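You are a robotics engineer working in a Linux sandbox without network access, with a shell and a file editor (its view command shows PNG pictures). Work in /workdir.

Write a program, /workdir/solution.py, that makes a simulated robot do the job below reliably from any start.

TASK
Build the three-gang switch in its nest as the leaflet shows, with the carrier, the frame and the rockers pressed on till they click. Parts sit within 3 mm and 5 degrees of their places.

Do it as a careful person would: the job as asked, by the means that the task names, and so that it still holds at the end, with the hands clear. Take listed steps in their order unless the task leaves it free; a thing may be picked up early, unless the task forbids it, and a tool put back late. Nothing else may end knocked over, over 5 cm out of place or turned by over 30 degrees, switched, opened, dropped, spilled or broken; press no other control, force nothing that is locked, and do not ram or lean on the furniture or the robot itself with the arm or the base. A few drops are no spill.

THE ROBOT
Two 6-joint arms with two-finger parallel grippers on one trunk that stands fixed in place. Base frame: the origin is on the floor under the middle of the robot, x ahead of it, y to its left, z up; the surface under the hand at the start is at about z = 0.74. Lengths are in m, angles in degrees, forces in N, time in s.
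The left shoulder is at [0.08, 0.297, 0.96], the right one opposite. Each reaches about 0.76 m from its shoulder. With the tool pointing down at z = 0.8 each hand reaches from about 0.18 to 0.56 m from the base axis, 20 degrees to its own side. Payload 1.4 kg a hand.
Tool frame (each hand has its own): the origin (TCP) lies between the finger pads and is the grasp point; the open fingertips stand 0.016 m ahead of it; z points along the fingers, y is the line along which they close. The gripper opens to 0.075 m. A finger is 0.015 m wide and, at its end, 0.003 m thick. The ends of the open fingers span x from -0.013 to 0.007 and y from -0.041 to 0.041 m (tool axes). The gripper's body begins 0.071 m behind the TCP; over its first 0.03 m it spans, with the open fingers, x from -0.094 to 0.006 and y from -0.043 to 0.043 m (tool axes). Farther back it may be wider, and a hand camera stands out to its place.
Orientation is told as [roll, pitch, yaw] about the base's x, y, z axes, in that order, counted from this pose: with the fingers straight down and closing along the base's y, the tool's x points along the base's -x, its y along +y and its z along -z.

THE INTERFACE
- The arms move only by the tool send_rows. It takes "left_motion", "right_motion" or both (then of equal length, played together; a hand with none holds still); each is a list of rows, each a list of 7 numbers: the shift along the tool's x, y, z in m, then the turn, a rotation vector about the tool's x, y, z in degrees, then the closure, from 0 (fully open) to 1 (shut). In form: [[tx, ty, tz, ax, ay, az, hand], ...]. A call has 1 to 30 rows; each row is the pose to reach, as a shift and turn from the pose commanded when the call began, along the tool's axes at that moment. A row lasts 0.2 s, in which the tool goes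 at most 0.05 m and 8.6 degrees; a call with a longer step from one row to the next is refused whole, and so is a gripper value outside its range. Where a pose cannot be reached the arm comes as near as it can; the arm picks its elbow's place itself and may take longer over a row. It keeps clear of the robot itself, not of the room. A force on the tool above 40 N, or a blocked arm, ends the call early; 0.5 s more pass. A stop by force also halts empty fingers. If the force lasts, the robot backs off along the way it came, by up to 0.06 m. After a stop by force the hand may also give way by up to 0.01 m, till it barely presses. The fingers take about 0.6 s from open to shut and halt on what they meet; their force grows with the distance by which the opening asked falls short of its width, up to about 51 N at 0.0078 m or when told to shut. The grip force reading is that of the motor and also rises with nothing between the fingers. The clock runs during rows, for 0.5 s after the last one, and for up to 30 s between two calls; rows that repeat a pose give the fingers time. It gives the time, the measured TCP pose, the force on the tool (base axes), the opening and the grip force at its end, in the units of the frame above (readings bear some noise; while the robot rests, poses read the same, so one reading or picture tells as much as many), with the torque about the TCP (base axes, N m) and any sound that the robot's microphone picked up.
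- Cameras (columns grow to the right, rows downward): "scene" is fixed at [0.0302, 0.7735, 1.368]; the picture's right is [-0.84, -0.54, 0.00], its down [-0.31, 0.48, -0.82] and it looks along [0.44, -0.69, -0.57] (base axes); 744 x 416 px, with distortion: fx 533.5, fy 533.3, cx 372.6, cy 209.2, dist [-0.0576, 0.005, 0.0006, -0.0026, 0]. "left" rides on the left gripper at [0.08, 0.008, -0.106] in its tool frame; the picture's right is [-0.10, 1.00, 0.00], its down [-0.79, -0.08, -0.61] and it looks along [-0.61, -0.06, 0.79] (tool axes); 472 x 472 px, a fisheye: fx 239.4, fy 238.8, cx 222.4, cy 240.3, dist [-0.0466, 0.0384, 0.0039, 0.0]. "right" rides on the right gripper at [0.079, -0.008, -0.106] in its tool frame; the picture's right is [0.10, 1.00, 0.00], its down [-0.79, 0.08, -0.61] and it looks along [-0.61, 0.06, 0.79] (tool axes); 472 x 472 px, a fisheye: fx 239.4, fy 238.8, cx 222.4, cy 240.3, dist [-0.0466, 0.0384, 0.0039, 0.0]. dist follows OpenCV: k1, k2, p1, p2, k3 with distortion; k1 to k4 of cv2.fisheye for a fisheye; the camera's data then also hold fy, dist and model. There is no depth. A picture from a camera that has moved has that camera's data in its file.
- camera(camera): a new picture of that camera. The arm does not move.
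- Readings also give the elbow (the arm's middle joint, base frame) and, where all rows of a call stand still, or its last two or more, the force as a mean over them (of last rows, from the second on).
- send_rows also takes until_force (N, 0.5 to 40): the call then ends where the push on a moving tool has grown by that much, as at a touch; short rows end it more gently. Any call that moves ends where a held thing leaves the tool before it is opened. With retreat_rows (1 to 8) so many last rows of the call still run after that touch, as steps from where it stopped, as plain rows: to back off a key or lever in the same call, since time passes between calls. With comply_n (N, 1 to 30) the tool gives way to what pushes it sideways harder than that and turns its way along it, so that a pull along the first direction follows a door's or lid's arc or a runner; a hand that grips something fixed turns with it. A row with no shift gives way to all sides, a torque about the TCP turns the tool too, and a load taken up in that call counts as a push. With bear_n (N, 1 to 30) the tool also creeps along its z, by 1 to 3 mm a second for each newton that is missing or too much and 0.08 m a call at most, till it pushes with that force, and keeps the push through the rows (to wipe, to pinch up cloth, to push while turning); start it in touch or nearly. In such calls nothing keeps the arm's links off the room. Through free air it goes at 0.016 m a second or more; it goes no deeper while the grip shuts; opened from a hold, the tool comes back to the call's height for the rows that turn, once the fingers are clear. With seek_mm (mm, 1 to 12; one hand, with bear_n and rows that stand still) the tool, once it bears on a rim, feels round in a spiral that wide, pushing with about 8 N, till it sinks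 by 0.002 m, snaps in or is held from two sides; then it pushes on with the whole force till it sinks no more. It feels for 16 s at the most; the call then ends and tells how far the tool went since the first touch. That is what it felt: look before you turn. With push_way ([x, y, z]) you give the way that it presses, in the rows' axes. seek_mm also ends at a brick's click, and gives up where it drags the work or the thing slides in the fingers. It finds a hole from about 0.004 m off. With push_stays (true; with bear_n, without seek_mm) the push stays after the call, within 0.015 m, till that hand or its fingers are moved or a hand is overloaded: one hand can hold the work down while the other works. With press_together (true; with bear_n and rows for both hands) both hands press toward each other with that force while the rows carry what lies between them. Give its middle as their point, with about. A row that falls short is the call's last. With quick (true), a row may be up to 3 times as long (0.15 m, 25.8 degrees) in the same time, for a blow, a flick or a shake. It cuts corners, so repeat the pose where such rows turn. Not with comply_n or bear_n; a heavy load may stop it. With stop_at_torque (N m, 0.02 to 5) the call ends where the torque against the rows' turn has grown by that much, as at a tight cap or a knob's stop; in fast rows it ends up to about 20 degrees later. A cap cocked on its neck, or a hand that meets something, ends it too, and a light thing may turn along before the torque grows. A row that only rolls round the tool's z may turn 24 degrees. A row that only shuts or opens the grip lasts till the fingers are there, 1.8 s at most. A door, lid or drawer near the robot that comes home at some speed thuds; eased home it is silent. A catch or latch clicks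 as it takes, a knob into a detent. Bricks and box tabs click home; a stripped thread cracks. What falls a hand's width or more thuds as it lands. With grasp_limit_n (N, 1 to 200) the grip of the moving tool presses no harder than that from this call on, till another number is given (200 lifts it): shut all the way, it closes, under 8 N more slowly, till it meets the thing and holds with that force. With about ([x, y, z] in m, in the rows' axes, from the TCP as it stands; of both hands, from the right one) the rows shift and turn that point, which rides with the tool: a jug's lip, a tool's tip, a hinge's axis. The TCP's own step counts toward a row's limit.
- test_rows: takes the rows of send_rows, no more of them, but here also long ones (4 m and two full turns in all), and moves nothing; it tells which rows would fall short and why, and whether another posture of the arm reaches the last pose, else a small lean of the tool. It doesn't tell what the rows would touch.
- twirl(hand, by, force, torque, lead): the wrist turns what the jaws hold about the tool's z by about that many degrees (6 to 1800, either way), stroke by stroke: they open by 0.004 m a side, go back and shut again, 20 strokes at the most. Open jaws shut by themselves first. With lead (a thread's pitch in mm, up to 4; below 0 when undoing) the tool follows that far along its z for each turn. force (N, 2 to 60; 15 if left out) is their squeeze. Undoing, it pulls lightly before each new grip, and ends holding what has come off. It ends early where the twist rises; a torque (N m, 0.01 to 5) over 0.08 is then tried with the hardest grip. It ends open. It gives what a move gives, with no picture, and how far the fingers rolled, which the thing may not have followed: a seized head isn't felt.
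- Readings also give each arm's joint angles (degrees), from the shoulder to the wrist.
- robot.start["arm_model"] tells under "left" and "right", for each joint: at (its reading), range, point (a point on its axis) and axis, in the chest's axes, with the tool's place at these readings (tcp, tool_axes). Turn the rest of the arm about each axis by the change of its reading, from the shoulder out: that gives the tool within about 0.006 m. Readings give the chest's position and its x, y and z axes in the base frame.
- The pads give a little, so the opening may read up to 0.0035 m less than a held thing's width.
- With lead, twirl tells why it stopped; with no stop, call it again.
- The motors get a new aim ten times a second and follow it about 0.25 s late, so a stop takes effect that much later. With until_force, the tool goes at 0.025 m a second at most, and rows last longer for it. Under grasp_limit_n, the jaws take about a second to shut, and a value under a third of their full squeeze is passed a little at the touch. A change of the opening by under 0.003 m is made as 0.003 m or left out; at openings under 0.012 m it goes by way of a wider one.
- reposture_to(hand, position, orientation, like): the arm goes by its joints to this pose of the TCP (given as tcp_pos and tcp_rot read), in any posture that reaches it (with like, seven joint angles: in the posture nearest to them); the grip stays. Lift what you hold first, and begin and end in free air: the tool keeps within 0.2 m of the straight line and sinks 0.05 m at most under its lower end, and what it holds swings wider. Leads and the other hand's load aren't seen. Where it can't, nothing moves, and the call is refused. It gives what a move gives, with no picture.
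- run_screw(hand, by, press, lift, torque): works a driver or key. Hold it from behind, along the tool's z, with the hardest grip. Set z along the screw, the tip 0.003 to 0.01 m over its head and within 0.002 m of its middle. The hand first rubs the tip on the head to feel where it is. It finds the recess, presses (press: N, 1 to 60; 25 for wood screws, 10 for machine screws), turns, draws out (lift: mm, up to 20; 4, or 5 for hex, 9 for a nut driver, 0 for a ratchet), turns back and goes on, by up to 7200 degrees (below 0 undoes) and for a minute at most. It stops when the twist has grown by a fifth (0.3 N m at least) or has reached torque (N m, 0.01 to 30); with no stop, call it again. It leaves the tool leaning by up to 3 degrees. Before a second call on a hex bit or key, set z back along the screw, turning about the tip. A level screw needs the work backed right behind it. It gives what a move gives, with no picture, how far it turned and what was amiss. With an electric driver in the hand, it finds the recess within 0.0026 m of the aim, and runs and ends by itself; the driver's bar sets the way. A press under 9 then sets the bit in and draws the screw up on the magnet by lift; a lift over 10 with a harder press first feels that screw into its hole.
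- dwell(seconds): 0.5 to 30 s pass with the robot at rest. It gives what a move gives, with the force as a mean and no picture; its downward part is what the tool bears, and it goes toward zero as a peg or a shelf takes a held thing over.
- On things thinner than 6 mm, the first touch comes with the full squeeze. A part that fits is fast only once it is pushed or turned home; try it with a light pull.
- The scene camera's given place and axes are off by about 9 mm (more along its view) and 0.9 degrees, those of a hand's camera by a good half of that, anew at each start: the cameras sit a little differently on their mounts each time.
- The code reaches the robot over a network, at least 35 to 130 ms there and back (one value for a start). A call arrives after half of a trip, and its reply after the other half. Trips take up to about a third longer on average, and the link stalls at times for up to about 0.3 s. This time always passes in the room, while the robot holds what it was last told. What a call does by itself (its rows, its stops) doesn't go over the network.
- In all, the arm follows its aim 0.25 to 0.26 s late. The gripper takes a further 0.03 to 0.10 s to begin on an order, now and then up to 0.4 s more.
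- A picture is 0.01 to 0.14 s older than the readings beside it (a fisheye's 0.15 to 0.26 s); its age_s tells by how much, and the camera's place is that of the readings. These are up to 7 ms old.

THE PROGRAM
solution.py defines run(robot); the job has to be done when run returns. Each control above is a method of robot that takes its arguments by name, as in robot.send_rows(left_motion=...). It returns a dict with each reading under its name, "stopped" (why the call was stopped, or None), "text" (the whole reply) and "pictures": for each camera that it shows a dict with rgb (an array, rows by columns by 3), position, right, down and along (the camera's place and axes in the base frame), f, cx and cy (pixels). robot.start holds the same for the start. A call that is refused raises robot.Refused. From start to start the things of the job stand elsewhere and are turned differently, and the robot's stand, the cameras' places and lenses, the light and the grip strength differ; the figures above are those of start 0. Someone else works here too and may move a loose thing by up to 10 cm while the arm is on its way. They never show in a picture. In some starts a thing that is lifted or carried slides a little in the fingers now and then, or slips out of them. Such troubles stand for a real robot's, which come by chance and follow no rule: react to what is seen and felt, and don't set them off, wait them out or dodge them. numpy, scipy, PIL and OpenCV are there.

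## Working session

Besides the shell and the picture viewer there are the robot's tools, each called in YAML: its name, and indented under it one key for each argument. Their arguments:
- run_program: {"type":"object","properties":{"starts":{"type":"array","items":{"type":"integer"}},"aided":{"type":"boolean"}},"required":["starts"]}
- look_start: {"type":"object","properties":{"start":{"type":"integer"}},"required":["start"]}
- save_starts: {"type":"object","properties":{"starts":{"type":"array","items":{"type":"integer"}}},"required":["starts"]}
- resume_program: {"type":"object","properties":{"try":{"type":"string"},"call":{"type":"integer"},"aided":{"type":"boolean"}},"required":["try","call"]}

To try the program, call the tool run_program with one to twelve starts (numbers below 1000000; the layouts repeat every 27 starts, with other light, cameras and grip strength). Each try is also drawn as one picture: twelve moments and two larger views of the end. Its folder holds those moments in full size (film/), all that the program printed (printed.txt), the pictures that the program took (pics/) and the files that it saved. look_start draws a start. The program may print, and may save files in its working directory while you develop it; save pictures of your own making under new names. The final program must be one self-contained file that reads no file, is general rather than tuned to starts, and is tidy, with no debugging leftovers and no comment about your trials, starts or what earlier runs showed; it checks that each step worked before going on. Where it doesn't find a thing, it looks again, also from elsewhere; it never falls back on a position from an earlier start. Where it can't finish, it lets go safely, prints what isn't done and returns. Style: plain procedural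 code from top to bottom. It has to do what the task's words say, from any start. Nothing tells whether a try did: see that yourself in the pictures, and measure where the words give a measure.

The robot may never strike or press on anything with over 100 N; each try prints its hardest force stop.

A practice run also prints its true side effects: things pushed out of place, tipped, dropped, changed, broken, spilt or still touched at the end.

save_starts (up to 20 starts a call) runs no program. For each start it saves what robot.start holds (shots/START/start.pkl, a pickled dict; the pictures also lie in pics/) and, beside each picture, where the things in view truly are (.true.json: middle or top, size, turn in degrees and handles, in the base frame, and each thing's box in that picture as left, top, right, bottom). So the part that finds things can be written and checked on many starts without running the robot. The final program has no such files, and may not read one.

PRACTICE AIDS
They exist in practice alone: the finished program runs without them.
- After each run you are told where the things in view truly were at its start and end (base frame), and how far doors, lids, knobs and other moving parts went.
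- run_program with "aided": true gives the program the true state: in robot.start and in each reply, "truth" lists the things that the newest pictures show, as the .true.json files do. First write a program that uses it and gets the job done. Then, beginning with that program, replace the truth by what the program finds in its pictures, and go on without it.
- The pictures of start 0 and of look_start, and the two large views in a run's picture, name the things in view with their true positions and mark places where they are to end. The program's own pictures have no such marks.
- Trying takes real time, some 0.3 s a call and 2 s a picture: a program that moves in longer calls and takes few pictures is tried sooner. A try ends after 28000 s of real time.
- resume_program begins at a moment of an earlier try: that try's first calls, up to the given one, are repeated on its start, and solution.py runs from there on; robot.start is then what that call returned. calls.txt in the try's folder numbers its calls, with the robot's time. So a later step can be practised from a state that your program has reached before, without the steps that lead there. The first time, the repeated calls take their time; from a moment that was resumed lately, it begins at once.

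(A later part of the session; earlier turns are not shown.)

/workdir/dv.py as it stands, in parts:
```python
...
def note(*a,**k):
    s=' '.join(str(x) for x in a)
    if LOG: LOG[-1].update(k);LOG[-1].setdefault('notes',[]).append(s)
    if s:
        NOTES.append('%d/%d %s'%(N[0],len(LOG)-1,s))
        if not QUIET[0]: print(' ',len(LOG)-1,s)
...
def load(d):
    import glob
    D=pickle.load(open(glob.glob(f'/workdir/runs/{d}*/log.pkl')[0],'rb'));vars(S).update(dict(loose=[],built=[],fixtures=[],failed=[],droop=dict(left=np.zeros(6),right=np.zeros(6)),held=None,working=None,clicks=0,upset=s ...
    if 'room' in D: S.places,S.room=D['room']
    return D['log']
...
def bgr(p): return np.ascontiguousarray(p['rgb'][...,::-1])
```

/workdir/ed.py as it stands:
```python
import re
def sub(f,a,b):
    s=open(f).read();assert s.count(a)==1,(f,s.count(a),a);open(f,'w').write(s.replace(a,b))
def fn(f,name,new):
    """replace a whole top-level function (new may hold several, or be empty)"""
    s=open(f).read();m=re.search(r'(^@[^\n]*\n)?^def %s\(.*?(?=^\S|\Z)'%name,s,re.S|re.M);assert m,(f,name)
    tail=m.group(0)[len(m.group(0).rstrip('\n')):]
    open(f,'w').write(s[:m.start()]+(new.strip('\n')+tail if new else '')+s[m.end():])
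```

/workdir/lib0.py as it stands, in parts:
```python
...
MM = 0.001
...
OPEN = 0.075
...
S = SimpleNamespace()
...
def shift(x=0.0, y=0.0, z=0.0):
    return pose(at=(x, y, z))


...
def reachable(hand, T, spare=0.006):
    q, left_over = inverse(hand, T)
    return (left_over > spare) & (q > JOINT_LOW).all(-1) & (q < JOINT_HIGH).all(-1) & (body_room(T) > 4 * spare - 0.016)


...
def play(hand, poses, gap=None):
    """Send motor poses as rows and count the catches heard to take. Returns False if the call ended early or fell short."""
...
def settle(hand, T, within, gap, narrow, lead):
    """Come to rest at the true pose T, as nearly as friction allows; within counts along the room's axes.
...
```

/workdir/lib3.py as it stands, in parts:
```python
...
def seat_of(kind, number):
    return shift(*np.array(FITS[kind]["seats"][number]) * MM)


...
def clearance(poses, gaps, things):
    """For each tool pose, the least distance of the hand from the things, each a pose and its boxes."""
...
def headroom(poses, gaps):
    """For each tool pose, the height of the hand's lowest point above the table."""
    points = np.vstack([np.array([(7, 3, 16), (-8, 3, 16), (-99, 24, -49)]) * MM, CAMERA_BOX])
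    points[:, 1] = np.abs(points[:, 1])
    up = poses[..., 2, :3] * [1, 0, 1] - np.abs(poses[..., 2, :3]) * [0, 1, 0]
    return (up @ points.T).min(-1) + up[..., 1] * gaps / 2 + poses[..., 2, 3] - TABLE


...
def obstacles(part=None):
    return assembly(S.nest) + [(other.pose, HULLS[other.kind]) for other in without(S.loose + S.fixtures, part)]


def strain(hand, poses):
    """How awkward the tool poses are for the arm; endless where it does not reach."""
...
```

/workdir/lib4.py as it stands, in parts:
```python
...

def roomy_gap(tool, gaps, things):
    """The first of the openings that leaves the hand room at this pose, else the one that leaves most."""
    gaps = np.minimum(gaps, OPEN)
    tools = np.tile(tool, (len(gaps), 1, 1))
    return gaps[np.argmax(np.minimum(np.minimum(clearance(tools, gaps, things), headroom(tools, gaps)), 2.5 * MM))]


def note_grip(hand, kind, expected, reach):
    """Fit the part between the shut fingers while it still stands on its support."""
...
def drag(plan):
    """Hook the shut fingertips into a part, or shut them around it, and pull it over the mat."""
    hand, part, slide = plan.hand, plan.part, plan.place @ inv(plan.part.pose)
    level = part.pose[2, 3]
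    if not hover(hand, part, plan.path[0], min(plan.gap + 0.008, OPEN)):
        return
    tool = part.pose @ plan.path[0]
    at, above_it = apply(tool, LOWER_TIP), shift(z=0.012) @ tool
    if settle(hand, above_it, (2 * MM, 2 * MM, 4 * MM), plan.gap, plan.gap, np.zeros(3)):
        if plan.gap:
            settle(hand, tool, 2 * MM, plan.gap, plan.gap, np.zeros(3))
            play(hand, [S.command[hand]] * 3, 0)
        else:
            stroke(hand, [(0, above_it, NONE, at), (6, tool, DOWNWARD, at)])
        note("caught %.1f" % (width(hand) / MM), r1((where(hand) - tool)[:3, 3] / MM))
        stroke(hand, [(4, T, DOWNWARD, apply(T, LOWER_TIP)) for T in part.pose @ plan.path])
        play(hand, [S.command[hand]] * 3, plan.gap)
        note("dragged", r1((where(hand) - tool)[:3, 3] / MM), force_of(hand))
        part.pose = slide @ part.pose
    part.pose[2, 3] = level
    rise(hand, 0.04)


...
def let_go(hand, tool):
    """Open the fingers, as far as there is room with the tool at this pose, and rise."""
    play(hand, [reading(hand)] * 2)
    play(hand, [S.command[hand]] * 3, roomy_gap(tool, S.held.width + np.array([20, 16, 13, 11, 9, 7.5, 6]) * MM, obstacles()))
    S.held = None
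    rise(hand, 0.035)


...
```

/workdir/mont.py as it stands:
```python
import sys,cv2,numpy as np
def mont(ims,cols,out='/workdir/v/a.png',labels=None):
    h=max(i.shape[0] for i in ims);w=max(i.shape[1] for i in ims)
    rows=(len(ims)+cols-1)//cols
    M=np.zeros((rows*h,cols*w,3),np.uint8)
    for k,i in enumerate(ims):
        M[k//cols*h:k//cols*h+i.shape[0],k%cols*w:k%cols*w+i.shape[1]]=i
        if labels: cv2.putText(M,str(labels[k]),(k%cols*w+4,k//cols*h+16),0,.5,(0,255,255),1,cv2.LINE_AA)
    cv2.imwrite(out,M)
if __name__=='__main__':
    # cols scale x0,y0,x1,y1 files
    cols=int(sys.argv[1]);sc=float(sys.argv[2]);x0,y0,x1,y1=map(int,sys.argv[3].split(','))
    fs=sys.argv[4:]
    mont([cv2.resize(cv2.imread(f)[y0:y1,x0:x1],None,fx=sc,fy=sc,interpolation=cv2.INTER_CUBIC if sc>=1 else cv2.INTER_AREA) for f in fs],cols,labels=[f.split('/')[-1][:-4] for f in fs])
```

run_program:
  starts: [439,466,493,520,420,447,442,432]
  aided: true

```text
start 439: the program ran to its end; ended at 571 s after 219 calls; force stops 4, the hardest at 40 N; side effects: none; picture: runs/063_start439/film.png
truly, at the start (base frame, m): common bar middle [0.541, -0.176, 0.749], turned 13.0 degrees; neon lamp block middle [0.518, 0.325, 0.749], turned -22.0 degrees; screw terminal middle [0.568, 0.084, 0.749], turned 122.0 degrees; seesaw contact middle [0.487, 0.363, 0.749], turned 57.0 degrees; plunger toggle middle [0.348, -0.039, 0.753], turned 118.0 degrees; screw terminal middle [0.6, 0.28, 0.749], turned -100.0 degrees; seesaw contact middle [0.512, 0.208, 0.749], turned 93.0 degrees; plunger toggle middle [0.731, -0.028, 0.753], turned 124.0 degrees; screw terminal middle [0.669, 0.154, 0.749], turned -42.0 degrees; seesaw contact middle [0.602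, 0.238, 0.749], turned -146.0 degrees; plunger toggle middle [0.395, -0.016, 0.753], turned 38.0 degrees; toggle carrier middle [0.521, 0.45, 0.749], turned -20.0 degrees; gold frame middle [0.56, -0.274, 0.744], turned -128.0 degrees; white rocker middle [0.475, -0.114, 0.746], turned 173.0 degrees; white rocker middle [0.434, 0.063, 0.746], turned -49.0 degrees; white rocker middle [0.494, 0.116, 0.746], turned 8.0 degrees
truly, at the end (base frame, m): common bar middle [0.586, -0.019, 0.763], turned 90.0 degrees; neon lamp block middle [0.518, 0.325, 0.749], turned -22.0 degrees; screw terminal middle [0.568, 0.084, 0.749], turned 122.0 degrees; seesaw contact middle [0.487, 0.363, 0.749], turned 57.0 degrees; plunger toggle middle [0.348, -0.039, 0.753], turned 118.0 degrees; screw terminal middle [0.6, 0.28, 0.749], turned -100.0 degrees; seesaw contact middle [0.512, 0.208, 0.749], turned 93.0 degrees; plunger toggle middle [0.743, -0.028, 0.747], turned 79.0 degrees; screw terminal middle [0.669, 0.154, 0.749], turned -42.0 degrees; seesaw contact middle [0.602, 0.238, 0.749], turned -146.0 degrees; plunger toggle middle [0.395, -0.016, 0.753], turned 38.0 degrees; toggle carrier middle [0.521, 0.45, 0.749], turned -20.0 degrees; gold frame middle [0.56, -0.274, 0.744], turned -128.0 degrees; white rocker middle [0.475, -0.114, 0.746], turned 173.0 degrees; white rocker middle [0.434, 0.063, 0.746], turned -49.0 degrees; white rocker middle [0.494, 0.116, 0.746], turned 8.0 degrees
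bar True
first take ok toggle 0 awry False
Not built in: toggle 1, toggle 2, toggle 3, frame 1, rocker 1, rocker 2, rocker 3

start 466: the program ran to its end; ended at 328 s after 144 calls; force stops 0; side effects: none; picture: runs/063_start466/film.png
truly, at the start (base frame, m): common bar middle [0.541, -0.176, 0.749], turned 13.0 degrees; neon lamp block middle [0.518, 0.325, 0.749], turned -22.0 degrees; screw terminal middle [0.568, 0.084, 0.749], turned 122.0 degrees; seesaw contact middle [0.487, 0.363, 0.749], turned 57.0 degrees; plunger toggle middle [0.348, -0.039, 0.753], turned 118.0 degrees; screw terminal middle [0.6, 0.28, 0.749], turned -100.0 degrees; seesaw contact middle [0.512, 0.208, 0.749], turned 93.0 degrees; plunger toggle middle [0.731, -0.028, 0.753], turned 124.0 degrees; screw terminal middle [0.669, 0.154, 0.749], turned -42.0 degrees; seesaw contact middle [0.602, 0.238, 0.749], turned -146.0 degrees; plunger toggle middle [0.395, -0.016, 0.753], turned 38.0 degrees; toggle carrier middle [0.521, 0.45, 0.749], turned -20.0 degrees; gold frame middle [0.56, -0.274, 0.744], turned -128.0 degrees; white rocker middle [0.475, -0.114, 0.746], turned 173.0 degrees; white rocker middle [0.434, 0.063, 0.746], turned -49.0 degrees; white rocker middle [0.494, 0.116, 0.746], turned 8.0 degrees
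truly, at the end (base frame, m): common bar middle [0.586, -0.021, 0.763], turned 90.0 degrees; neon lamp block middle [0.518, 0.325, 0.749], turned -22.0 degrees; screw terminal middle [0.568, 0.084, 0.749], turned 122.0 degrees; seesaw contact middle [0.487, 0.363, 0.749], turned 57.0 degrees; plunger toggle middle [0.348, -0.039, 0.753], turned 118.0 degrees; screw terminal middle [0.6, 0.28, 0.749], turned -100.0 degrees; seesaw contact middle [0.512, 0.208, 0.749], turned 93.0 degrees; plunger toggle middle [0.707, 0.007, 0.753], turned -53.0 degrees; screw terminal middle [0.669, 0.154, 0.749], turned -42.0 degrees; seesaw contact middle [0.602, 0.238, 0.749], turned -146.0 degrees; plunger toggle middle [0.395, -0.016, 0.753], turned 38.0 degrees; toggle carrier middle [0.521, 0.45, 0.749], turned -20.0 degrees; gold frame middle [0.56, -0.274, 0.744], turned -128.0 degrees; white rocker middle [0.475, -0.114, 0.746], turned 173.0 degrees; white rocker middle [0.434, 0.063, 0.746], turned -49.0 degrees; white rocker middle [0.494, 0.116, 0.746], turned 8.0 degrees
bar True
first take ok toggle 0 awry False
lost toggle
Not built in: toggle 1, toggle 2, toggle 3, frame 1, rocker 1, rocker 2, rocker 3

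start 493: the program ran to its end; ended at 378 s after 160 calls; force stops 0; side effects: none; picture: runs/063_start493/film.png
truly, at the start (base frame, m): common bar middle [0.541, -0.176, 0.749], turned 13.0 degrees; neon lamp block middle [0.518, 0.325, 0.749], turned -22.0 degrees; screw terminal middle [0.568, 0.084, 0.749], turned 122.0 degrees; seesaw contact middle [0.487, 0.363, 0.749], turned 57.0 degrees; plunger toggle middle [0.348, -0.039, 0.753], turned 118.0 degrees; screw terminal middle [0.6, 0.28, 0.749], turned -100.0 degrees; seesaw contact middle [0.512, 0.208, 0.749], turned 93.0 degrees; plunger toggle middle [0.731, -0.028, 0.753], turned 124.0 degrees; screw terminal middle [0.669, 0.154, 0.749], turned -42.0 degrees; seesaw contact middle [0.602, 0.238, 0.749], turned -146.0 degrees; plunger toggle middle [0.395, -0.016, 0.753], turned 38.0 degrees; toggle carrier middle [0.521, 0.45, 0.749], turned -20.0 degrees; gold frame middle [0.56, -0.274, 0.744], turned -128.0 degrees; white rocker middle [0.475, -0.114, 0.746], turned 173.0 degrees; white rocker middle [0.434, 0.063, 0.746], turned -49.0 degrees; white rocker middle [0.494, 0.116, 0.746], turned 8.0 degrees
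truly, at the end (base frame, m): common bar middle [0.585, -0.019, 0.763], turned 90.0 degrees; neon lamp block middle [0.518, 0.325, 0.749], turned -22.0 degrees; screw terminal middle [0.568, 0.084, 0.749], turned 122.0 degrees; seesaw contact middle [0.487, 0.363, 0.749], turned 57.0 degrees; plunger toggle middle [0.348, -0.039, 0.753], turned 118.0 degrees; screw terminal middle [0.6, 0.28, 0.749], turned -100.0 degrees; seesaw contact middle [0.512, 0.208, 0.749], turned 93.0 degrees; plunger toggle middle [0.442, -0.216, 0.747], turned 159.0 degrees; screw terminal middle [0.669, 0.154, 0.749], turned -42.0 degrees; seesaw contact middle [0.602, 0.238, 0.749], turned -146.0 degrees; plunger toggle middle [0.395, -0.016, 0.753], turned 38.0 degrees; toggle carrier middle [0.521, 0.45, 0.749], turned -20.0 degrees; gold frame middle [0.56, -0.274, 0.744], turned -128.0 degrees; white rocker middle [0.475, -0.114, 0.746], turned 173.0 degrees; white rocker middle [0.434, 0.063, 0.746], turned -49.0 degrees; white rocker middle [0.494, 0.116, 0.746], turned 8.0 degrees
bar True
first take ok toggle 0 awry False
second take ok toggle 1
Not built in: toggle 1, toggle 2, toggle 3, frame 1, rocker 1, rocker 2, rocker 3

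start 520: the program ran to its end; ended at 485 s after 191 calls; force stops 0; side effects: none; picture: runs/063_start520/film.png
truly, at the start (base frame, m): common bar middle [0.541, -0.176, 0.749], turned 13.0 degrees; neon lamp block middle [0.518, 0.325, 0.749], turned -22.0 degrees; screw terminal middle [0.568, 0.084, 0.749], turned 122.0 degrees; seesaw contact middle [0.487, 0.363, 0.749], turned 57.0 degrees; plunger toggle middle [0.348, -0.039, 0.753], turned 118.0 degrees; screw terminal middle [0.6, 0.28, 0.749], turned -100.0 degrees; seesaw contact middle [0.512, 0.208, 0.749], turned 93.0 degrees; plunger toggle middle [0.731, -0.028, 0.753], turned 124.0 degrees; screw terminal middle [0.669, 0.154, 0.749], turned -42.0 degrees; seesaw contact middle [0.602, 0.238, 0.749], turned -146.0 degrees; plunger toggle middle [0.395, -0.016, 0.753], turned 38.0 degrees; toggle carrier middle [0.521, 0.45, 0.749], turned -20.0 degrees; gold frame middle [0.56, -0.274, 0.744], turned -128.0 degrees; white rocker middle [0.475, -0.114, 0.746], turned 173.0 degrees; white rocker middle [0.434, 0.063, 0.746], turned -49.0 degrees; white rocker middle [0.494, 0.116, 0.746], turned 8.0 degrees
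truly, at the end (base frame, m): common bar middle [0.585, -0.02, 0.763], turned 90.0 degrees; neon lamp block middle [0.518, 0.325, 0.749], turned -22.0 degrees; screw terminal middle [0.568, 0.084, 0.749], turned 122.0 degrees; seesaw contact middle [0.487, 0.363, 0.749], turned 57.0 degrees; plunger toggle middle [0.348, -0.039, 0.753], turned 118.0 degrees; screw terminal middle [0.6, 0.28, 0.749], turned -100.0 degrees; seesaw contact middle [0.512, 0.208, 0.749], turned 93.0 degrees; plunger toggle middle [0.381, -0.127, 0.753], turned -164.0 degrees; screw terminal middle [0.669, 0.154, 0.749], turned -42.0 degrees; seesaw contact middle [0.602, 0.238, 0.749], turned -146.0 degrees; plunger toggle middle [0.395, -0.016, 0.753], turned 38.0 degrees; toggle carrier middle [0.521, 0.45, 0.749], turned -20.0 degrees; gold frame middle [0.56, -0.274, 0.744], turned -128.0 degrees; white rocker middle [0.475, -0.114, 0.746], turned 173.0 degrees; white rocker middle [0.434, 0.063, 0.746], turned -49.0 degrees; white rocker middle [0.494, 0.116, 0.746], turned 8.0 degrees
bar True
first take ok toggle 0 awry False
second take ok toggle 2
Not built in: toggle 1, toggle 2, toggle 3, frame 1, rocker 1, rocker 2, rocker 3

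start 420: the program ran to its end; ended at 421 s after 179 calls; force stops 0; side effects: none; picture: runs/063_start420/film.png
truly, at the start (base frame, m): common bar middle [0.656, 0.132, 0.749], turned -96.0 degrees; neon lamp block middle [0.543, 0.126, 0.749], turned -83.0 degrees; screw terminal middle [0.597, 0.176, 0.749], turned 84.0 degrees; seesaw contact middle [0.48, 0.215, 0.749], turned 30.0 degrees; plunger toggle middle [0.333, -0.069, 0.753], turned -160.0 degrees; screw terminal middle [0.398, -0.021, 0.749], turned -176.0 degrees; seesaw contact middle [0.519, 0.193, 0.749], turned 65.0 degrees; plunger toggle middle [0.655, -0.375, 0.753], turned 154.0 degrees; screw terminal middle [0.497, 0.099, 0.749], turned -45.0 degrees; seesaw contact middle [0.415, 0.268, 0.749], turned 10.0 degrees; plunger toggle middle [0.518, -0.164, 0.753], turned -106.0 degrees; toggle carrier middle [0.433, 0.382, 0.749], turned -159.0 degrees; gold frame middle [0.331, -0.343, 0.752], turned -172.0 degrees; white rocker middle [0.447, -0.002, 0.746], turned 99.0 degrees; white rocker middle [0.532, -0.24, 0.746], turned -129.0 degrees; white rocker middle [0.612, -0.05, 0.746], turned 59.0 degrees
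truly, at the end (base frame, m): common bar middle [0.535, -0.019, 0.763], turned 90.0 degrees; neon lamp block middle [0.543, 0.126, 0.749], turned -83.0 degrees; screw terminal middle [0.597, 0.176, 0.749], turned 84.0 degrees; seesaw contact middle [0.48, 0.215, 0.749], turned 30.0 degrees; plunger toggle middle [0.333, -0.069, 0.753], turned -160.0 degrees; screw terminal middle [0.398, -0.021, 0.749], turned -176.0 degrees; seesaw contact middle [0.519, 0.193, 0.749], turned 65.0 degrees; plunger toggle middle [0.655, -0.375, 0.753], turned 154.0 degrees; screw terminal middle [0.497, 0.099, 0.749], turned -45.0 degrees; seesaw contact middle [0.415, 0.268, 0.749], turned 10.0 degrees; plunger toggle middle [0.518, -0.164, 0.753], turned -106.0 degrees; toggle carrier middle [0.433, 0.382, 0.749], turned -159.0 degrees; gold frame middle [0.331, -0.343, 0.752], turned -172.0 degrees; white rocker middle [0.447, -0.002, 0.746], turned 99.0 degrees; white rocker middle [0.532, -0.24, 0.746], turned -129.0 degrees; white rocker middle [0.411, -0.14, 0.746], turned -29.0 degrees
bar True
first take ok rocker 0 awry False
second take ok rocker 1
Not built in: rocker 1, rocker 2, rocker 3

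start 447: the program ran to its end; ended at 404 s after 174 calls; force stops 0; side effects: none; picture: runs/063_start447/film.png
truly, at the start (base frame, m): common bar middle [0.656, 0.132, 0.749], turned -96.0 degrees; neon lamp block middle [0.543, 0.126, 0.749], turned -83.0 degrees; screw terminal middle [0.597, 0.176, 0.749], turned 84.0 degrees; seesaw contact middle [0.48, 0.215, 0.749], turned 30.0 degrees; plunger toggle middle [0.333, -0.069, 0.753], turned -160.0 degrees; screw terminal middle [0.398, -0.021, 0.749], turned -176.0 degrees; seesaw contact middle [0.519, 0.193, 0.749], turned 65.0 degrees; plunger toggle middle [0.655, -0.375, 0.753], turned 154.0 degrees; screw terminal middle [0.497, 0.099, 0.749], turned -45.0 degrees; seesaw contact middle [0.415, 0.268, 0.749], turned 10.0 degrees; plunger toggle middle [0.518, -0.164, 0.753], turned -106.0 degrees; toggle carrier middle [0.433, 0.382, 0.749], turned -159.0 degrees; gold frame middle [0.331, -0.343, 0.752], turned -172.0 degrees; white rocker middle [0.447, -0.002, 0.746], turned 99.0 degrees; white rocker middle [0.532, -0.24, 0.746], turned -129.0 degrees; white rocker middle [0.612, -0.05, 0.746], turned 59.0 degrees
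truly, at the end (base frame, m): common bar middle [0.536, -0.019, 0.763], turned 90.0 degrees; neon lamp block middle [0.543, 0.126, 0.749], turned -83.0 degrees; screw terminal middle [0.597, 0.176, 0.749], turned 84.0 degrees; seesaw contact middle [0.48, 0.215, 0.749], turned 30.0 degrees; plunger toggle middle [0.333, -0.069, 0.753], turned -160.0 degrees; screw terminal middle [0.398, -0.021, 0.749], turned -176.0 degrees; seesaw contact middle [0.519, 0.193, 0.749], turned 65.0 degrees; plunger toggle middle [0.655, -0.375, 0.753], turned 154.0 degrees; screw terminal middle [0.497, 0.099, 0.749], turned -45.0 degrees; plunger toggle middle [0.518, -0.164, 0.753], turned -106.0 degrees; toggle carrier middle [0.433, 0.382, 0.749], turned -159.0 degrees; gold frame middle [0.331, -0.343, 0.752], turned -172.0 degrees; white rocker middle [0.447, -0.002, 0.746], turned 99.0 degrees; white rocker middle [0.532, -0.24, 0.746], turned -129.0 degrees; white rocker middle [0.432, -0.159, 0.746], turned 75.0 degrees; frame rest middle [0.445, -0.361, 0.747], turned -69.0 degrees
bar True
first take ok rocker 0 awry False
second take ok rocker 1
Not built in: rocker 1, rocker 2, rocker 3

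start 442: the program ran to its end; ended at 451 s after 189 calls; force stops 0; side effects: none; picture: runs/063_start442/film.png
truly, at the start (base frame, m): common bar middle [0.527, 0.095, 0.749], turned 73.0 degrees; neon lamp block middle [0.646, 0.279, 0.749], turned 164.0 degrees; screw terminal middle [0.588, 0.291, 0.749], turned -17.0 degrees; seesaw contact middle [0.351, -0.134, 0.749], turned 30.0 degrees; plunger toggle middle [0.376, -0.069, 0.753], turned 161.0 degrees; screw terminal middle [0.5, 0.261, 0.749], turned 109.0 degrees; seesaw contact middle [0.479, 0.042, 0.749], turned 30.0 degrees; plunger toggle middle [0.393, -0.257, 0.753], turned 139.0 degrees; screw terminal middle [0.597, 0.067, 0.749], turned 168.0 degrees; seesaw contact middle [0.385, 0.176, 0.749], turned -59.0 degrees; plunger toggle middle [0.539, -0.187, 0.753], turned 156.0 degrees; toggle carrier middle [0.663, 0.129, 0.749], turned -99.0 degrees; gold frame middle [0.559, -0.489, 0.752], turned -106.0 degrees; white rocker middle [0.682, -0.041, 0.746], turned -41.0 degrees; white rocker middle [0.609, -0.079, 0.746], turned 127.0 degrees; white rocker middle [0.471, -0.255, 0.746], turned 69.0 degrees
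truly, at the end (base frame, m): common bar middle [0.535, -0.07, 0.763], turned -90.0 degrees; neon lamp block middle [0.646, 0.279, 0.749], turned 164.0 degrees; screw terminal middle [0.588, 0.291, 0.749], turned -17.0 degrees; seesaw contact middle [0.351, -0.134, 0.749], turned 30.0 degrees; plunger toggle middle [0.376, -0.069, 0.753], turned 161.0 degrees; screw terminal middle [0.5, 0.261, 0.749], turned 109.0 degrees; seesaw contact middle [0.479, 0.042, 0.749], turned 30.0 degrees; plunger toggle middle [0.393, -0.257, 0.753], turned 139.0 degrees; screw terminal middle [0.597, 0.067, 0.749], turned 168.0 degrees; seesaw contact middle [0.385, 0.176, 0.749], turned -59.0 degrees; plunger toggle middle [0.539, -0.187, 0.753], turned 156.0 degrees; toggle carrier middle [0.663, 0.129, 0.749], turned -99.0 degrees; gold frame middle [0.559, -0.489, 0.752], turned -106.0 degrees; white rocker middle [0.382, 0.034, 0.746], turned -3.0 degrees; white rocker middle [0.609, -0.079, 0.746], turned 127.0 degrees; white rocker middle [0.471, -0.255, 0.746], turned 69.0 degrees
bar True
first take ok rocker 0 awry False
second take ok rocker 1
Not built in: rocker 1, rocker 2, rocker 3

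start 432: the program ran to its end; ended at 323 s after 145 calls; force stops 0; side effects: none; picture: runs/063_start432/film.png
truly, at the start (base frame, m): common bar middle [0.653, 0.076, 0.749], turned 15.0 degrees; neon lamp block middle [0.644, 0.028, 0.749], turned 40.0 degrees; screw terminal middle [0.6, 0.144, 0.749], turned -125.0 degrees; seesaw contact middle [0.326, 0.359, 0.749], turned -108.0 degrees; plunger toggle middle [0.542, -0.225, 0.753], turned -173.0 degrees; screw terminal middle [0.53, 0.501, 0.749], turned -2.0 degrees; seesaw contact middle [0.453, 0.32, 0.749], turned 1.0 degrees; plunger toggle middle [0.378, -0.369, 0.753], turned 17.0 degrees; screw terminal middle [0.635, 0.348, 0.749], turned -46.0 degrees; seesaw contact middle [0.545, 0.161, 0.749], turned 6.0 degrees; plunger toggle middle [0.685, -0.1, 0.753], turned 121.0 degrees; toggle carrier middle [0.367, 0.029, 0.749], turned -115.0 degrees; gold frame middle [0.41, -0.134, 0.744], turned 74.0 degrees; white rocker middle [0.677, -0.05, 0.746], turned -100.0 degrees; white rocker middle [0.612, -0.038, 0.746], turned -159.0 degrees; white rocker middle [0.36, -0.086, 0.746], turned 22.0 degrees
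truly, at the end (base frame, m): common bar middle [0.535, 0.03, 0.763], turned -90.0 degrees; neon lamp block middle [0.644, 0.028, 0.749], turned 40.0 degrees; screw terminal middle [0.6, 0.144, 0.749], turned -125.0 degrees; seesaw contact middle [0.326, 0.359, 0.749], turned -108.0 degrees; plunger toggle middle [0.542, -0.225, 0.753], turned -173.0 degrees; screw terminal middle [0.53, 0.501, 0.749], turned -2.0 degrees; seesaw contact middle [0.453, 0.32, 0.749], turned 1.0 degrees; plunger toggle middle [0.378, -0.369, 0.753], turned 17.0 degrees; screw terminal middle [0.635, 0.348, 0.749], turned -46.0 degrees; seesaw contact middle [0.545, 0.161, 0.749], turned 6.0 degrees; plunger toggle middle [0.685, -0.1, 0.753], turned 121.0 degrees; toggle carrier middle [0.367, 0.029, 0.749], turned -115.0 degrees; gold frame middle [0.41, -0.134, 0.744], turned 74.0 degrees; white rocker middle [0.696, 0.026, 0.746], turned -97.0 degrees; white rocker middle [0.612, -0.038, 0.746], turned -159.0 degrees; white rocker middle [0.36, -0.086, 0.746], turned 22.0 degrees
bar True
lost rocker
Not built in: rocker 1, rocker 2, rocker 3
```

```bash
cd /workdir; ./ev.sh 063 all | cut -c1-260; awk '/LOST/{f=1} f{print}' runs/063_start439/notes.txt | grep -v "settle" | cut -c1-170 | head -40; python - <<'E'
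import dv
for s in ('447','420'):
    L=dv.load('063_start'+s);last=None
    for i,l in enumerate(L):
        for t in l['truth'] or []:
            if 'rest' in t['name'] and (t['centre'],t['yaw'])!=last: last=(t['centre'],t['yaw']);print(s,i,l['call'],l['tag'],l['hand'],last)
E
```

```text
#### runs/063_start420
bar0 88/38 c.87 [9.8l sk28 t48>] p.70 w-0.8 s.63 laid@105/41 c.81 [3.3r t24] p.86 w-1.2 s.72 f1 =0.3
rocker 139/51 c.82 [4.6r t33] p.85 w-1.0 s.79 LOST@152/53 c.84 [4.5r t30] p.86 w-1.0 s.77 laid@174/58
#### runs/063_start432
bar0 88/38 c.77 [6.3l t42>] p.71 w-1.2 s.63 laid@104/41 c.83 [3.3l t24] p.89 w-1.2 s.69 f1 =0.1
rocker 137/51 c.77 c.17 [NONE]
#### runs/063_start439
bar0 89/38 c.78 [11.9r t45] p.84 w-1.2 s.70 f2 !stopped in row 2 (right hand): the for@112/43 =0.2
toggle 124/47 c.78 [20.7r t57>] p.80 w-1.3 s.75 LOST@139/49 c.81^0.4 [NONE] c.69^0.4 [NONE] c.52^0.4 [19.4r sk36 t123>] p.79 p.76 c.68^0.4 [16.5r DRAG t116>] p.77 p.78 !stopped in row 9 (right hand): the for@167/61 c.70^0.4 [NONE] c.75^0.4 [18.1r DRAG t117>] p
#### runs/063_start442
bar0 88/38 c.74 [5.5l t-0>] p.89 w-1.2 s.74 laid@105/41 c.74 c.86 [3.0r t21] p.90 w-0.9 s.73 f2 =0.1
rocker 148/54 c.82 [8.0r t51>] p.84 w-0.6 s.62 LOST@159/56 c.87 c.75 [10.2l t54] p.72 w-0.8 s.56 laid@184/63
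#### runs/063_start447
bar0 88/38 c.89 [9.8l sk28 t48>] p.79 w-1.2 s.63 laid@103/41 c.83 [3.3r t24] p.93 w-1.2 s.77 f1 =0.5
rocker 138/51 c.85 [4.4r t33] p.83 w-1.1 s.78 LOST@150/53 c.86 [4.5r t33] p.86 w-1.1 s.80 laid@169/58
#### runs/063_start466
bar0 89/38 c.82 [12.0r t45] p.86 w-1.2 s.74 f1 !stopped in row 6 (right hand): the hel@109/42 =-0.3
toggle 120/46 c.74 [13.0r t57] p.79 w-1.1 s.50 LOST@136/48 c.48^0.4 [NONE]
#### runs/063_start493
toggle 116/46 c.80 [20.7r t57>] p.86 w-0.9 s.76 LOST@129/48 c.80 [14.8r sk8 t57] p.84 w-0.9 s.61 SLID@154/53 laid@155/53
#### runs/063_start520
bar0 89/38 c.77 [12.1r t48] p.89 w-1.0 s.75 f2 !stopped in row 6 (right hand): the hel@112/43 =-0.0
toggle 123/47 c.75 [14.1r t57] p.81 w-1.2 s.64 LOST@144/49 c.78 [22.8r sk8 t60>] p.77 w-0.8 s.70 laid@164/54 c.80^0.0 [10.1l t54] p.71 w-1.2 s.58 laid@186/59
139/49 LOST toggle
144/51 rests [0.54, 0.64, 0.81, 0.51, 0.67, 0.4]
144/51 close toggle 0.81 [0.74, -0.049] up 0.4 [0.012, -0.001, -0.006]
144/51 PLAN toggle 0 NONE
148/53 rests [0.46, 0.63, 0.73, 0.59, 0.57, 0.43]
148/53 close toggle 0.69 [0.753, -0.05] up 0.4 [0.001, -0.003, 0.0]
148/53 PLAN toggle 0 NONE
152/55 rests [0.39, 0.52, 0.56, 0.48, 0.46, 0.43]
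152/55 close toggle 0.52 [0.753, -0.053] up 0.4 [-0.022, -0.01, -0.0]
152/55 PLAN toggle 0 19.4 r sk36 way -90 tilt 123 tip [-0.0, -4.0, 20.0] -> [0.33, -0.19] -135 up 0.4
154/56 pre 0.79 [-19.0 9.1 22.5|0.1 6.2 -2.6]
156/57 pre 0.76 [2.0 0.4 0.5|0.1 0.6 -0.2]
156/57 skew None
160/59 rests [0.44, 0.67, 0.72, 0.5, 0.55, 0.43]
160/59 close toggle 0.68 [0.757, -0.05] up 0.4 [-0.023, -0.006, -0.001]
160/59 PLAN toggle 0 16.5 r DRAG tilt 116 [116.0, 116.0, 116.0, 116.0, 116.0, 116.0, 116.0, 116.0] -> [0.637, -0.103] -103
162/60 pre 0.77 [-10.2 6.5 17.9|0.1 -0.4 0.2]
164/61 pre 0.78 [0.7 2.4 -3.6|0.0 0.9 -0.4]
167/61 REPLY stopped in row 9 (right hand): the force on the tool passed its limit at 40 N (the readings are from after the stop); the commanded pose is now the measured 
167/61 AT [0.724, -0.038, 0.775] force [6.1, 3.3, -3.1] spare 3.7 rows 18 move
176/63 rests [0.46, 0.63, 0.74, 0.5, 0.56, 0.4]
176/63 close toggle 0.70 [0.753, -0.051] up 0.4 [-0.001, -0.002, 0.001]
176/63 PLAN toggle 0 NONE
180/65 rests [0.49, 0.65, 0.79, 0.51, 0.64, 0.44]
180/65 close toggle 0.75 [0.752, -0.053] up 0.4 [-0.012, -0.006, -0.001]
180/65 PLAN toggle 0 18.1 r DRAG tilt 117 [117.0, 117.0, 117.0, 117.0, 117.0, 117.0, 117.0, 117.0] -> [0.642, -0.106] -102
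182/66 pre 0.73 [-6.5 -1.5 8.7|0.0 2.0 -0.9]
184/66 REPLY stopped in row 5 (right hand): the force on the tool passed its limit at 40 N (the readings are from after the stop); the commanded pose is now the measured 
184/66 AT [0.723, -0.039, 0.779] force [-4.1, -1.1, -0.2] spare 3.9 rows 18 move
193/68 rests [0.52, 0.63, 0.82, 0.62, 0.62, 0.43]
193/68 close toggle 0.78 [0.748, -0.054] up 0.4 [0.008, 0.004, 0.001]
193/68 PLAN toggle 0 NONE
197/70 rests [0.5, 0.62, 0.83, 0.61, 0.63, 0.39]
197/70 close toggle 0.79 [0.756, -0.05] up 0.4 [-0.004, -0.002, 0.0]
197/70 PLAN toggle 0 NONE
201/72 rests [0.46, 0.62, 0.75, 0.52, 0.53, 0.44]
201/72 close toggle 0.71 [0.752, -0.052] up 0.4 [-0.015, -0.005, -0.001]
201/72 PLAN toggle 0 16.8 r DRAG tilt 116 [116.0, 116.0, 116.0, 116.0, 116.0, 116.0, 116.0, 116.0] -> [0.638, -0.104] -104
203/73 pre 0.66 [-4.4 0.7 9.1|0.0 0.9 -0.5]
212/73 REPLY stopped in row 12 (right hand): the force on the tool passed its limit at 40 N (the readings are from after the stop); the commanded pose is now the measured
```

```bash
cd /workdir; for s in 439 466 520 493; do awk '/== held bar/{f=1} /done bar/{f=0} f{print}' runs/063_start$s/notes.txt | cut -c1-330; echo; done; python - <<'E'
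import dv
for s in ('439','466','520'):
    L=dv.load('063_start'+s)
    for i,l in list(enumerate(L))[40:47]:
        print(s,i,l['call'],l['tag'],[(t['centre'],t.get('tilt')) for t in l['truth'] or [] if 'bar' in t['name'] or 'housing' in t['name']])
E
```

```text
== held bar0 call 101 t 210
104/41 held 0.68 0.57 0.57 [0.1 -0.2 -0.2|0.1 0.1 0.1] 
104/41 nest 0.67
107/42 nest 0.72
107/42 miss [-5.6 0.7 4.1|0.6 0.2 -0.3]
109/43 nest 0.68
109/43 miss [-0.9 1.3 3.0|0.3 0.1 -0.3]
112/43 REPLY stopped in row 2 (right hand): the force on the tool passed its limit at 40 N (the readings are from after the stop); the commanded pose is now the measured one
112/43 AT [0.592, -0.011, 0.778] force [7.0, 1.6, 0.2] spare 4.2 rows 3 let_go
114/44 nest 0.74
120/45 nest 0.85
122/46 nest 0.76
122/46 after [0.76, 0.74, 0.63, 0.33, 0.31, 0.3, 0.3] warm 0.83 [-0.4 -0.1 0.2|0.3 -0.0 0.1]
122/46 RESULT bar 0 0.2 0

== held bar0 call 99 t 201
102/41 held 0.64 0.56 0.58 [-0.4 0.1 0.2|0.1 -0.6 0.2] 
102/41 nest 0.63
105/42 nest 0.70
105/42 miss [-3.5 0.1 -0.2|1.0 0.3 -0.5]
109/42 REPLY stopped in row 6 (right hand): the held thing left the tool; the commanded pose is now the measured one
109/42 AT [0.589, -0.015, 0.798] force [-0.6, 0.4, -2.1] spare 6.9 rows 6 rise
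110/43 nest 0.66
116/44 nest 0.83
118/45 nest 0.80
118/45 after [0.63, 0.61, 0.54, 0.39, 0.37, 0.36, 0.32] warm 0.81 [0.3 0.2 -0.3|-0.2 -0.4 -0.3]
118/45 RESULT bar 0 -0.3 0

== held bar0 call 100 t 212
103/41 held 0.60 0.51 0.69 [-0.4 0.2 0.4|0.0 -1.0 0.1] 
103/41 nest 0.69
106/42 nest 0.69
106/42 miss [-2.8 -4.0 11.2|-0.8 -0.6 -0.7]
106/42 anchored -1.2
108/43 nest 0.59
108/43 miss [-1.2 1.3 -0.7|-0.3 0.1 -0.8]
112/43 REPLY stopped in row 6 (right hand): the held thing left the tool; the commanded pose is now the measured one
112/43 AT [0.586, -0.019, 0.799] force [-2.0, -0.1, -1.7] spare 17.7 rows 6 rise
113/44 nest 0.66
119/45 nest 0.83
121/46 nest 0.77
121/46 after [0.71, 0.7, 0.47, 0.32, 0.34, 0.31, 0.29] warm 0.80 [-0.2 -0.0 -0.0|0.3 -0.0 -0.2]
121/46 RESULT bar 0 -0.0 0

== held bar0 call 99 t 202
102/41 held 0.44 0.48 0.46 [0.6 0.1 3.4|-0.0 0.6 0.0] 
102/41 nest 0.72
105/42 nest 0.71
105/42 miss [-1.5 1.0 1.7|0.4 -0.3 -0.1]
110/43 nest 0.66
112/44 nest 0.83
114/45 nest 0.76
114/45 after [0.76, 0.75, 0.55, 0.39, 0.36, 0.36, 0.33] warm 0.76 [-0.3 -0.1 0.1|0.1 -0.0 0.0]
114/45 RESULT bar 0 0.1 0

439 40 100 note_grip [([0.541, -0.176, 0.749], 2)]
439 41 104 work_in [([0.58, -0.02, 0.775], 1)]
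439 42 107 work_in [([0.586, -0.024, 0.768], 9)]
439 43 109 work_in [([0.586, -0.019, 0.768], 8)]
439 44 114 height_over_seat [([0.586, -0.019, 0.763], 0)]
439 45 120 nest_views [([0.586, -0.019, 0.763], 0)]
439 46 122 nest_views [([0.586, -0.019, 0.763], 0)]
466 40 98 note_grip [([0.541, -0.176, 0.749], 0)]
466 41 102 work_in [([0.577, -0.02, 0.773], 1)]
466 42 105 work_in [([0.585, -0.02, 0.764], 1)]
466 43 110 height_over_seat [([0.584, -0.021, 0.763], 6)]
466 44 116 nest_views [([0.586, -0.021, 0.763], 0)]
466 45 118 nest_views [([0.586, -0.021, 0.763], 0)]
466 46 120 look_at [([0.586, -0.021, 0.763], 0)]
520 40 99 note_grip [([0.541, -0.176, 0.749], 0)]
520 41 103 work_in [([0.587, -0.018, 0.787], 1)]
520 42 106 work_in [([0.59, -0.018, 0.773], 1)]
520 43 108 work_in [([0.585, -0.02, 0.763], 0)]
520 44 113 height_over_seat [([0.585, -0.02, 0.763], 0)]
520 45 119 nest_views [([0.585, -0.02, 0.763], 0)]
520 46 121 nest_views [([0.585, -0.02, 0.763], 0)]
```

```bash
cd /workdir; grep -A1 -h "REPLY stopped" runs/0[456]*/notes.txt | grep -v "^--" | paste - - | sed -E 's/.*hand\): the (force|held|arm)[^\t]*\t[0-9/]+ AT/\1/' | awk '{print $1,$NF}' | sort | uniq -c | sort -rn; grep -B3 -A1 "held thing left" runs/0[456]*/notes.txt | grep " AT " | cut -c1-150 | head -50
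```

```text
     10 held rise
      3 force move
      2 held <genexpr>
      2 force stroke
      1 force let_go
runs/041_start136/notes.txt-214/70 AT [0.536, 0.035, 0.804] force [-0.3, 0.1, 1.2] spare 10.6 rows 6 rise
runs/043_start146/notes.txt-126/47 AT [0.532, 0.084, 0.793] force [1.8, -1.3, -1.9] spare 23.1 rows 6 rise
runs/043_start147/notes.txt-368/123 AT [0.362, 0.022, 0.796] force [0.2, -0.5, -1.3] spare 107.7 rows 6 rise
runs/043_start154/notes.txt-100/40 AT [0.653, 0.077, 0.781] force [0.6, -0.5, -1.4] spare 14.3 rows 6 rise
runs/044_start183/notes.txt-131/49 AT [0.53, -0.068, 0.788] force [1.2, 1.3, 0.5] spare 23.7 rows 6 rise
runs/049_start194/notes.txt-113/43 AT [0.579, 0.144, 0.785] force [-0.9, -0.7, -1.0] spare 47.2 rows 6 rise
runs/049_start218/notes.txt-201/72 AT [0.43, 0.143, 0.846] force [1.8, 1.2, 0.6] spare 30.7 rows 28 <genexpr>
runs/049_start218/notes.txt-1137/378 AT [0.389, -0.219, 0.795] force [1.0, -0.3, -1.5] spare 200.2 rows 6 rise
runs/055_start293/notes.txt-108/42 AT [0.535, 0.028, 0.802] force [0.6, -0.1, -0.1] spare 12.9 rows 6 rise
runs/055_start293/notes.txt-338/110 AT [0.607, 0.327, 0.832] force [-0.7, 0.0, -0.6] spare 12.4 rows 30 <genexpr>
runs/063_start466/notes.txt-109/42 AT [0.589, -0.015, 0.798] force [-0.6, 0.4, -2.1] spare 6.9 rows 6 rise
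runs/063_start520/notes.txt-112/43 AT [0.586, -0.019, 0.799] force [-2.0, -0.1, -1.7] spare 17.7 rows 6 rise
```

```bash
cd /workdir; python - <<'E'
import dv,cv2,numpy as np
from mont import mont
ims=[];lab=[]
for s,idx in (('466',(42,43,44)),('520',(43,44,45)),('439',(42,43,44))):
    L=dv.load('063_start'+s)
    for i in idx:
        l=L[i];im=dv.bgr(l)[90:290,120:320];ims.append(cv2.resize((255*(im/255.)**.75).astype(np.uint8),(480,480),interpolation=cv2.INTER_CUBIC));lab.append('%s %d gap %.0f'%(s,i,l['gap']*1000))
mont(ims,3,labels=lab)
E
sed -n 104,113p runs/063_start466/calls.txt
```

```text
104 220.0 s send_rows
105 220.1 s camera
106 225.9 s send_rows
107 227.1 s send_rows
108 228.3 s send_rows
109 229.7 s send_rows
110 229.8 s camera
111 234.6 s send_rows
112 238.6 s send_rows
113 242.6 s send_rows
```

View /workdir/v/a.png

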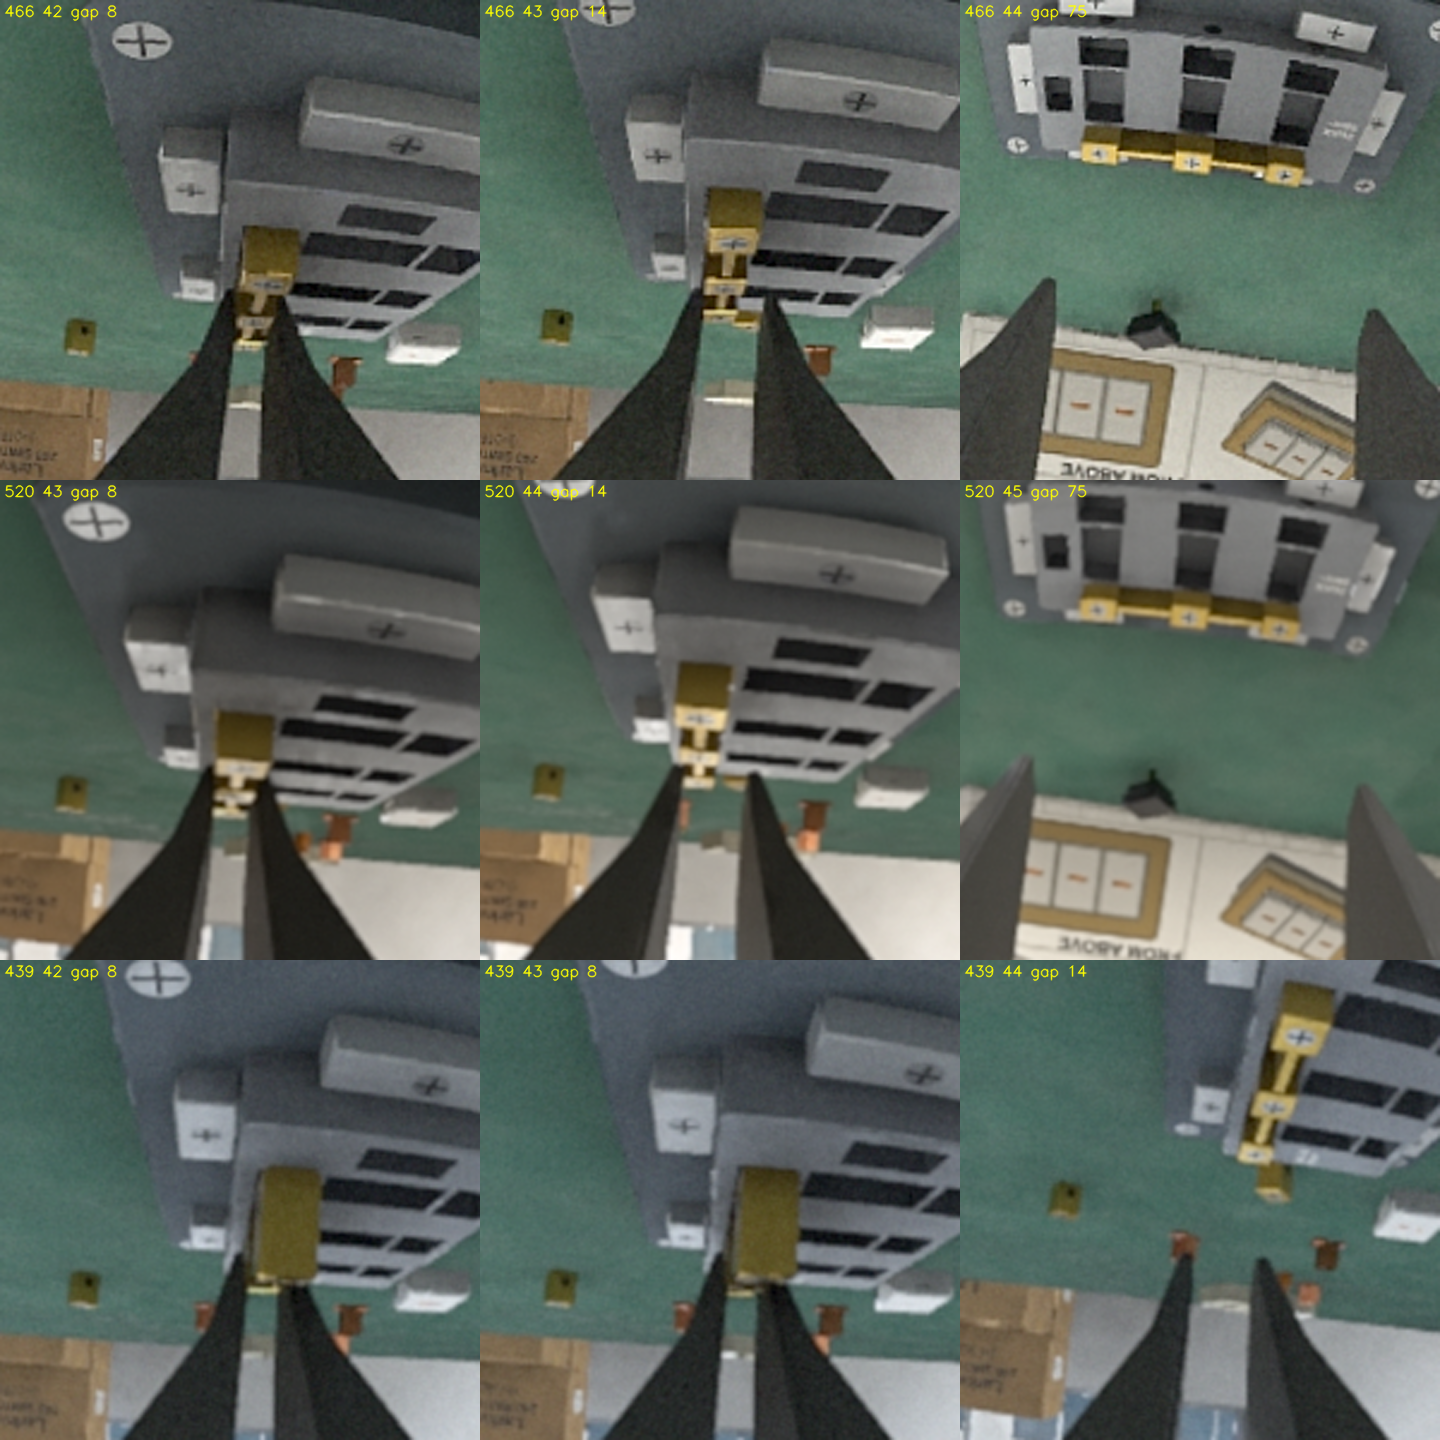

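```bash
cd /workdir; python - <<'E'
from ed import *
fn('lib4.py','roomy_gap','''
def roomy_gap(tool, gaps, things):
    """The first of the openings that leaves the hand room at this pose, or about as much as any of them does."""
    gaps = np.minimum(gaps, OPEN)
    tools = np.tile(tool, (len(gaps), 1, 1))
    room = np.minimum(clearance(tools, gaps, things), headroom(tools, gaps))
    return gaps[np.argmax(room >= min(room.max() - 0.4 * MM, 2.5 * MM))]
''')
sub('lib4.py','''    play(hand, [S.command[hand]] * 3, roomy_gap(tool, S.held.width + np.array([20, 16, 13, 11, 9, 7.5, 6]) * MM, obstacles()))
''','''    gaps = S.held.width + np.array([20, 16, 13, 11, 9, 7.5, 6]) * MM
    play(hand, [S.command[hand]] * 3, roomy_gap(shift(z=2 * MM) @ tool, gaps, obstacles()))
    note("gap +%.0f" % ((S.gap[hand] - S.held.width) / MM))
''')
sub('lib4.py','''    if settle(hand, above_it, (2 * MM, 2 * MM, 4 * MM), plan.gap, plan.gap, np.zeros(3)):
''','''    if reachable(hand, tool, 4 * MM) and settle(hand, above_it, (2 * MM, 2 * MM, 4 * MM), plan.gap, plan.gap, np.zeros(3)):
''')
E
cat > t64.py <<'E'
import dv,time,sys,pickle,glob
from lib5 import *
dv.QUIET[0]=True
def old(tool,gaps,things):
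    gaps=np.minimum(gaps,OPEN);tools=np.tile(tool,(len(gaps),1,1))
    return gaps[np.argmax(np.minimum(np.minimum(clearance(tools,gaps,things),headroom(tools,gaps)),2.5*MM))]
for f in sorted(glob.glob('runs/0[3-6]*/log.pkl')):
    try: D=pickle.load(open(f,'rb'))
    except Exception: continue
    out=[]
    for name,(n,st) in D.get('check',{}).items():
        if not name.startswith('held'): continue
        vars(S).update(st);kind,num=name[5:-1],int(name[-1]);h=S.working
        seat=min((S.nest@seat_of(kind,num)@fl for fl in FLIPS),key=lambda s:strain(h,s@inv(S.held.pose)))
        tool=seat@inv(S.held.pose);gaps=S.held.width+np.array([20,16,13,11,9,7.5,6])*MM
        out.append('%s%d %.0f>%.0f'%(kind[:3],num,(old(tool,gaps,obstacles())-S.held.width)/MM,(roomy_gap(shift(z=2*MM)@tool,gaps,obstacles())-S.held.width)/MM))
    if out: print(f[5:17],' '.join(out))
E
python t64.py
```

```text
033_start86/ bar0 20>20 con0 6>20
040_start108 bar0 6>20
057_start309 bar0 6>20
058_start306 lam0 6>20
063_start420 bar0 6>20
063_start432 bar0 6>20
063_start439 bar0 6>20
063_start442 bar0 6>20
063_start447 bar0 20>20
063_start466 bar0 6>20
063_start493 bar0 6>20
063_start520 bar0 6>20
```

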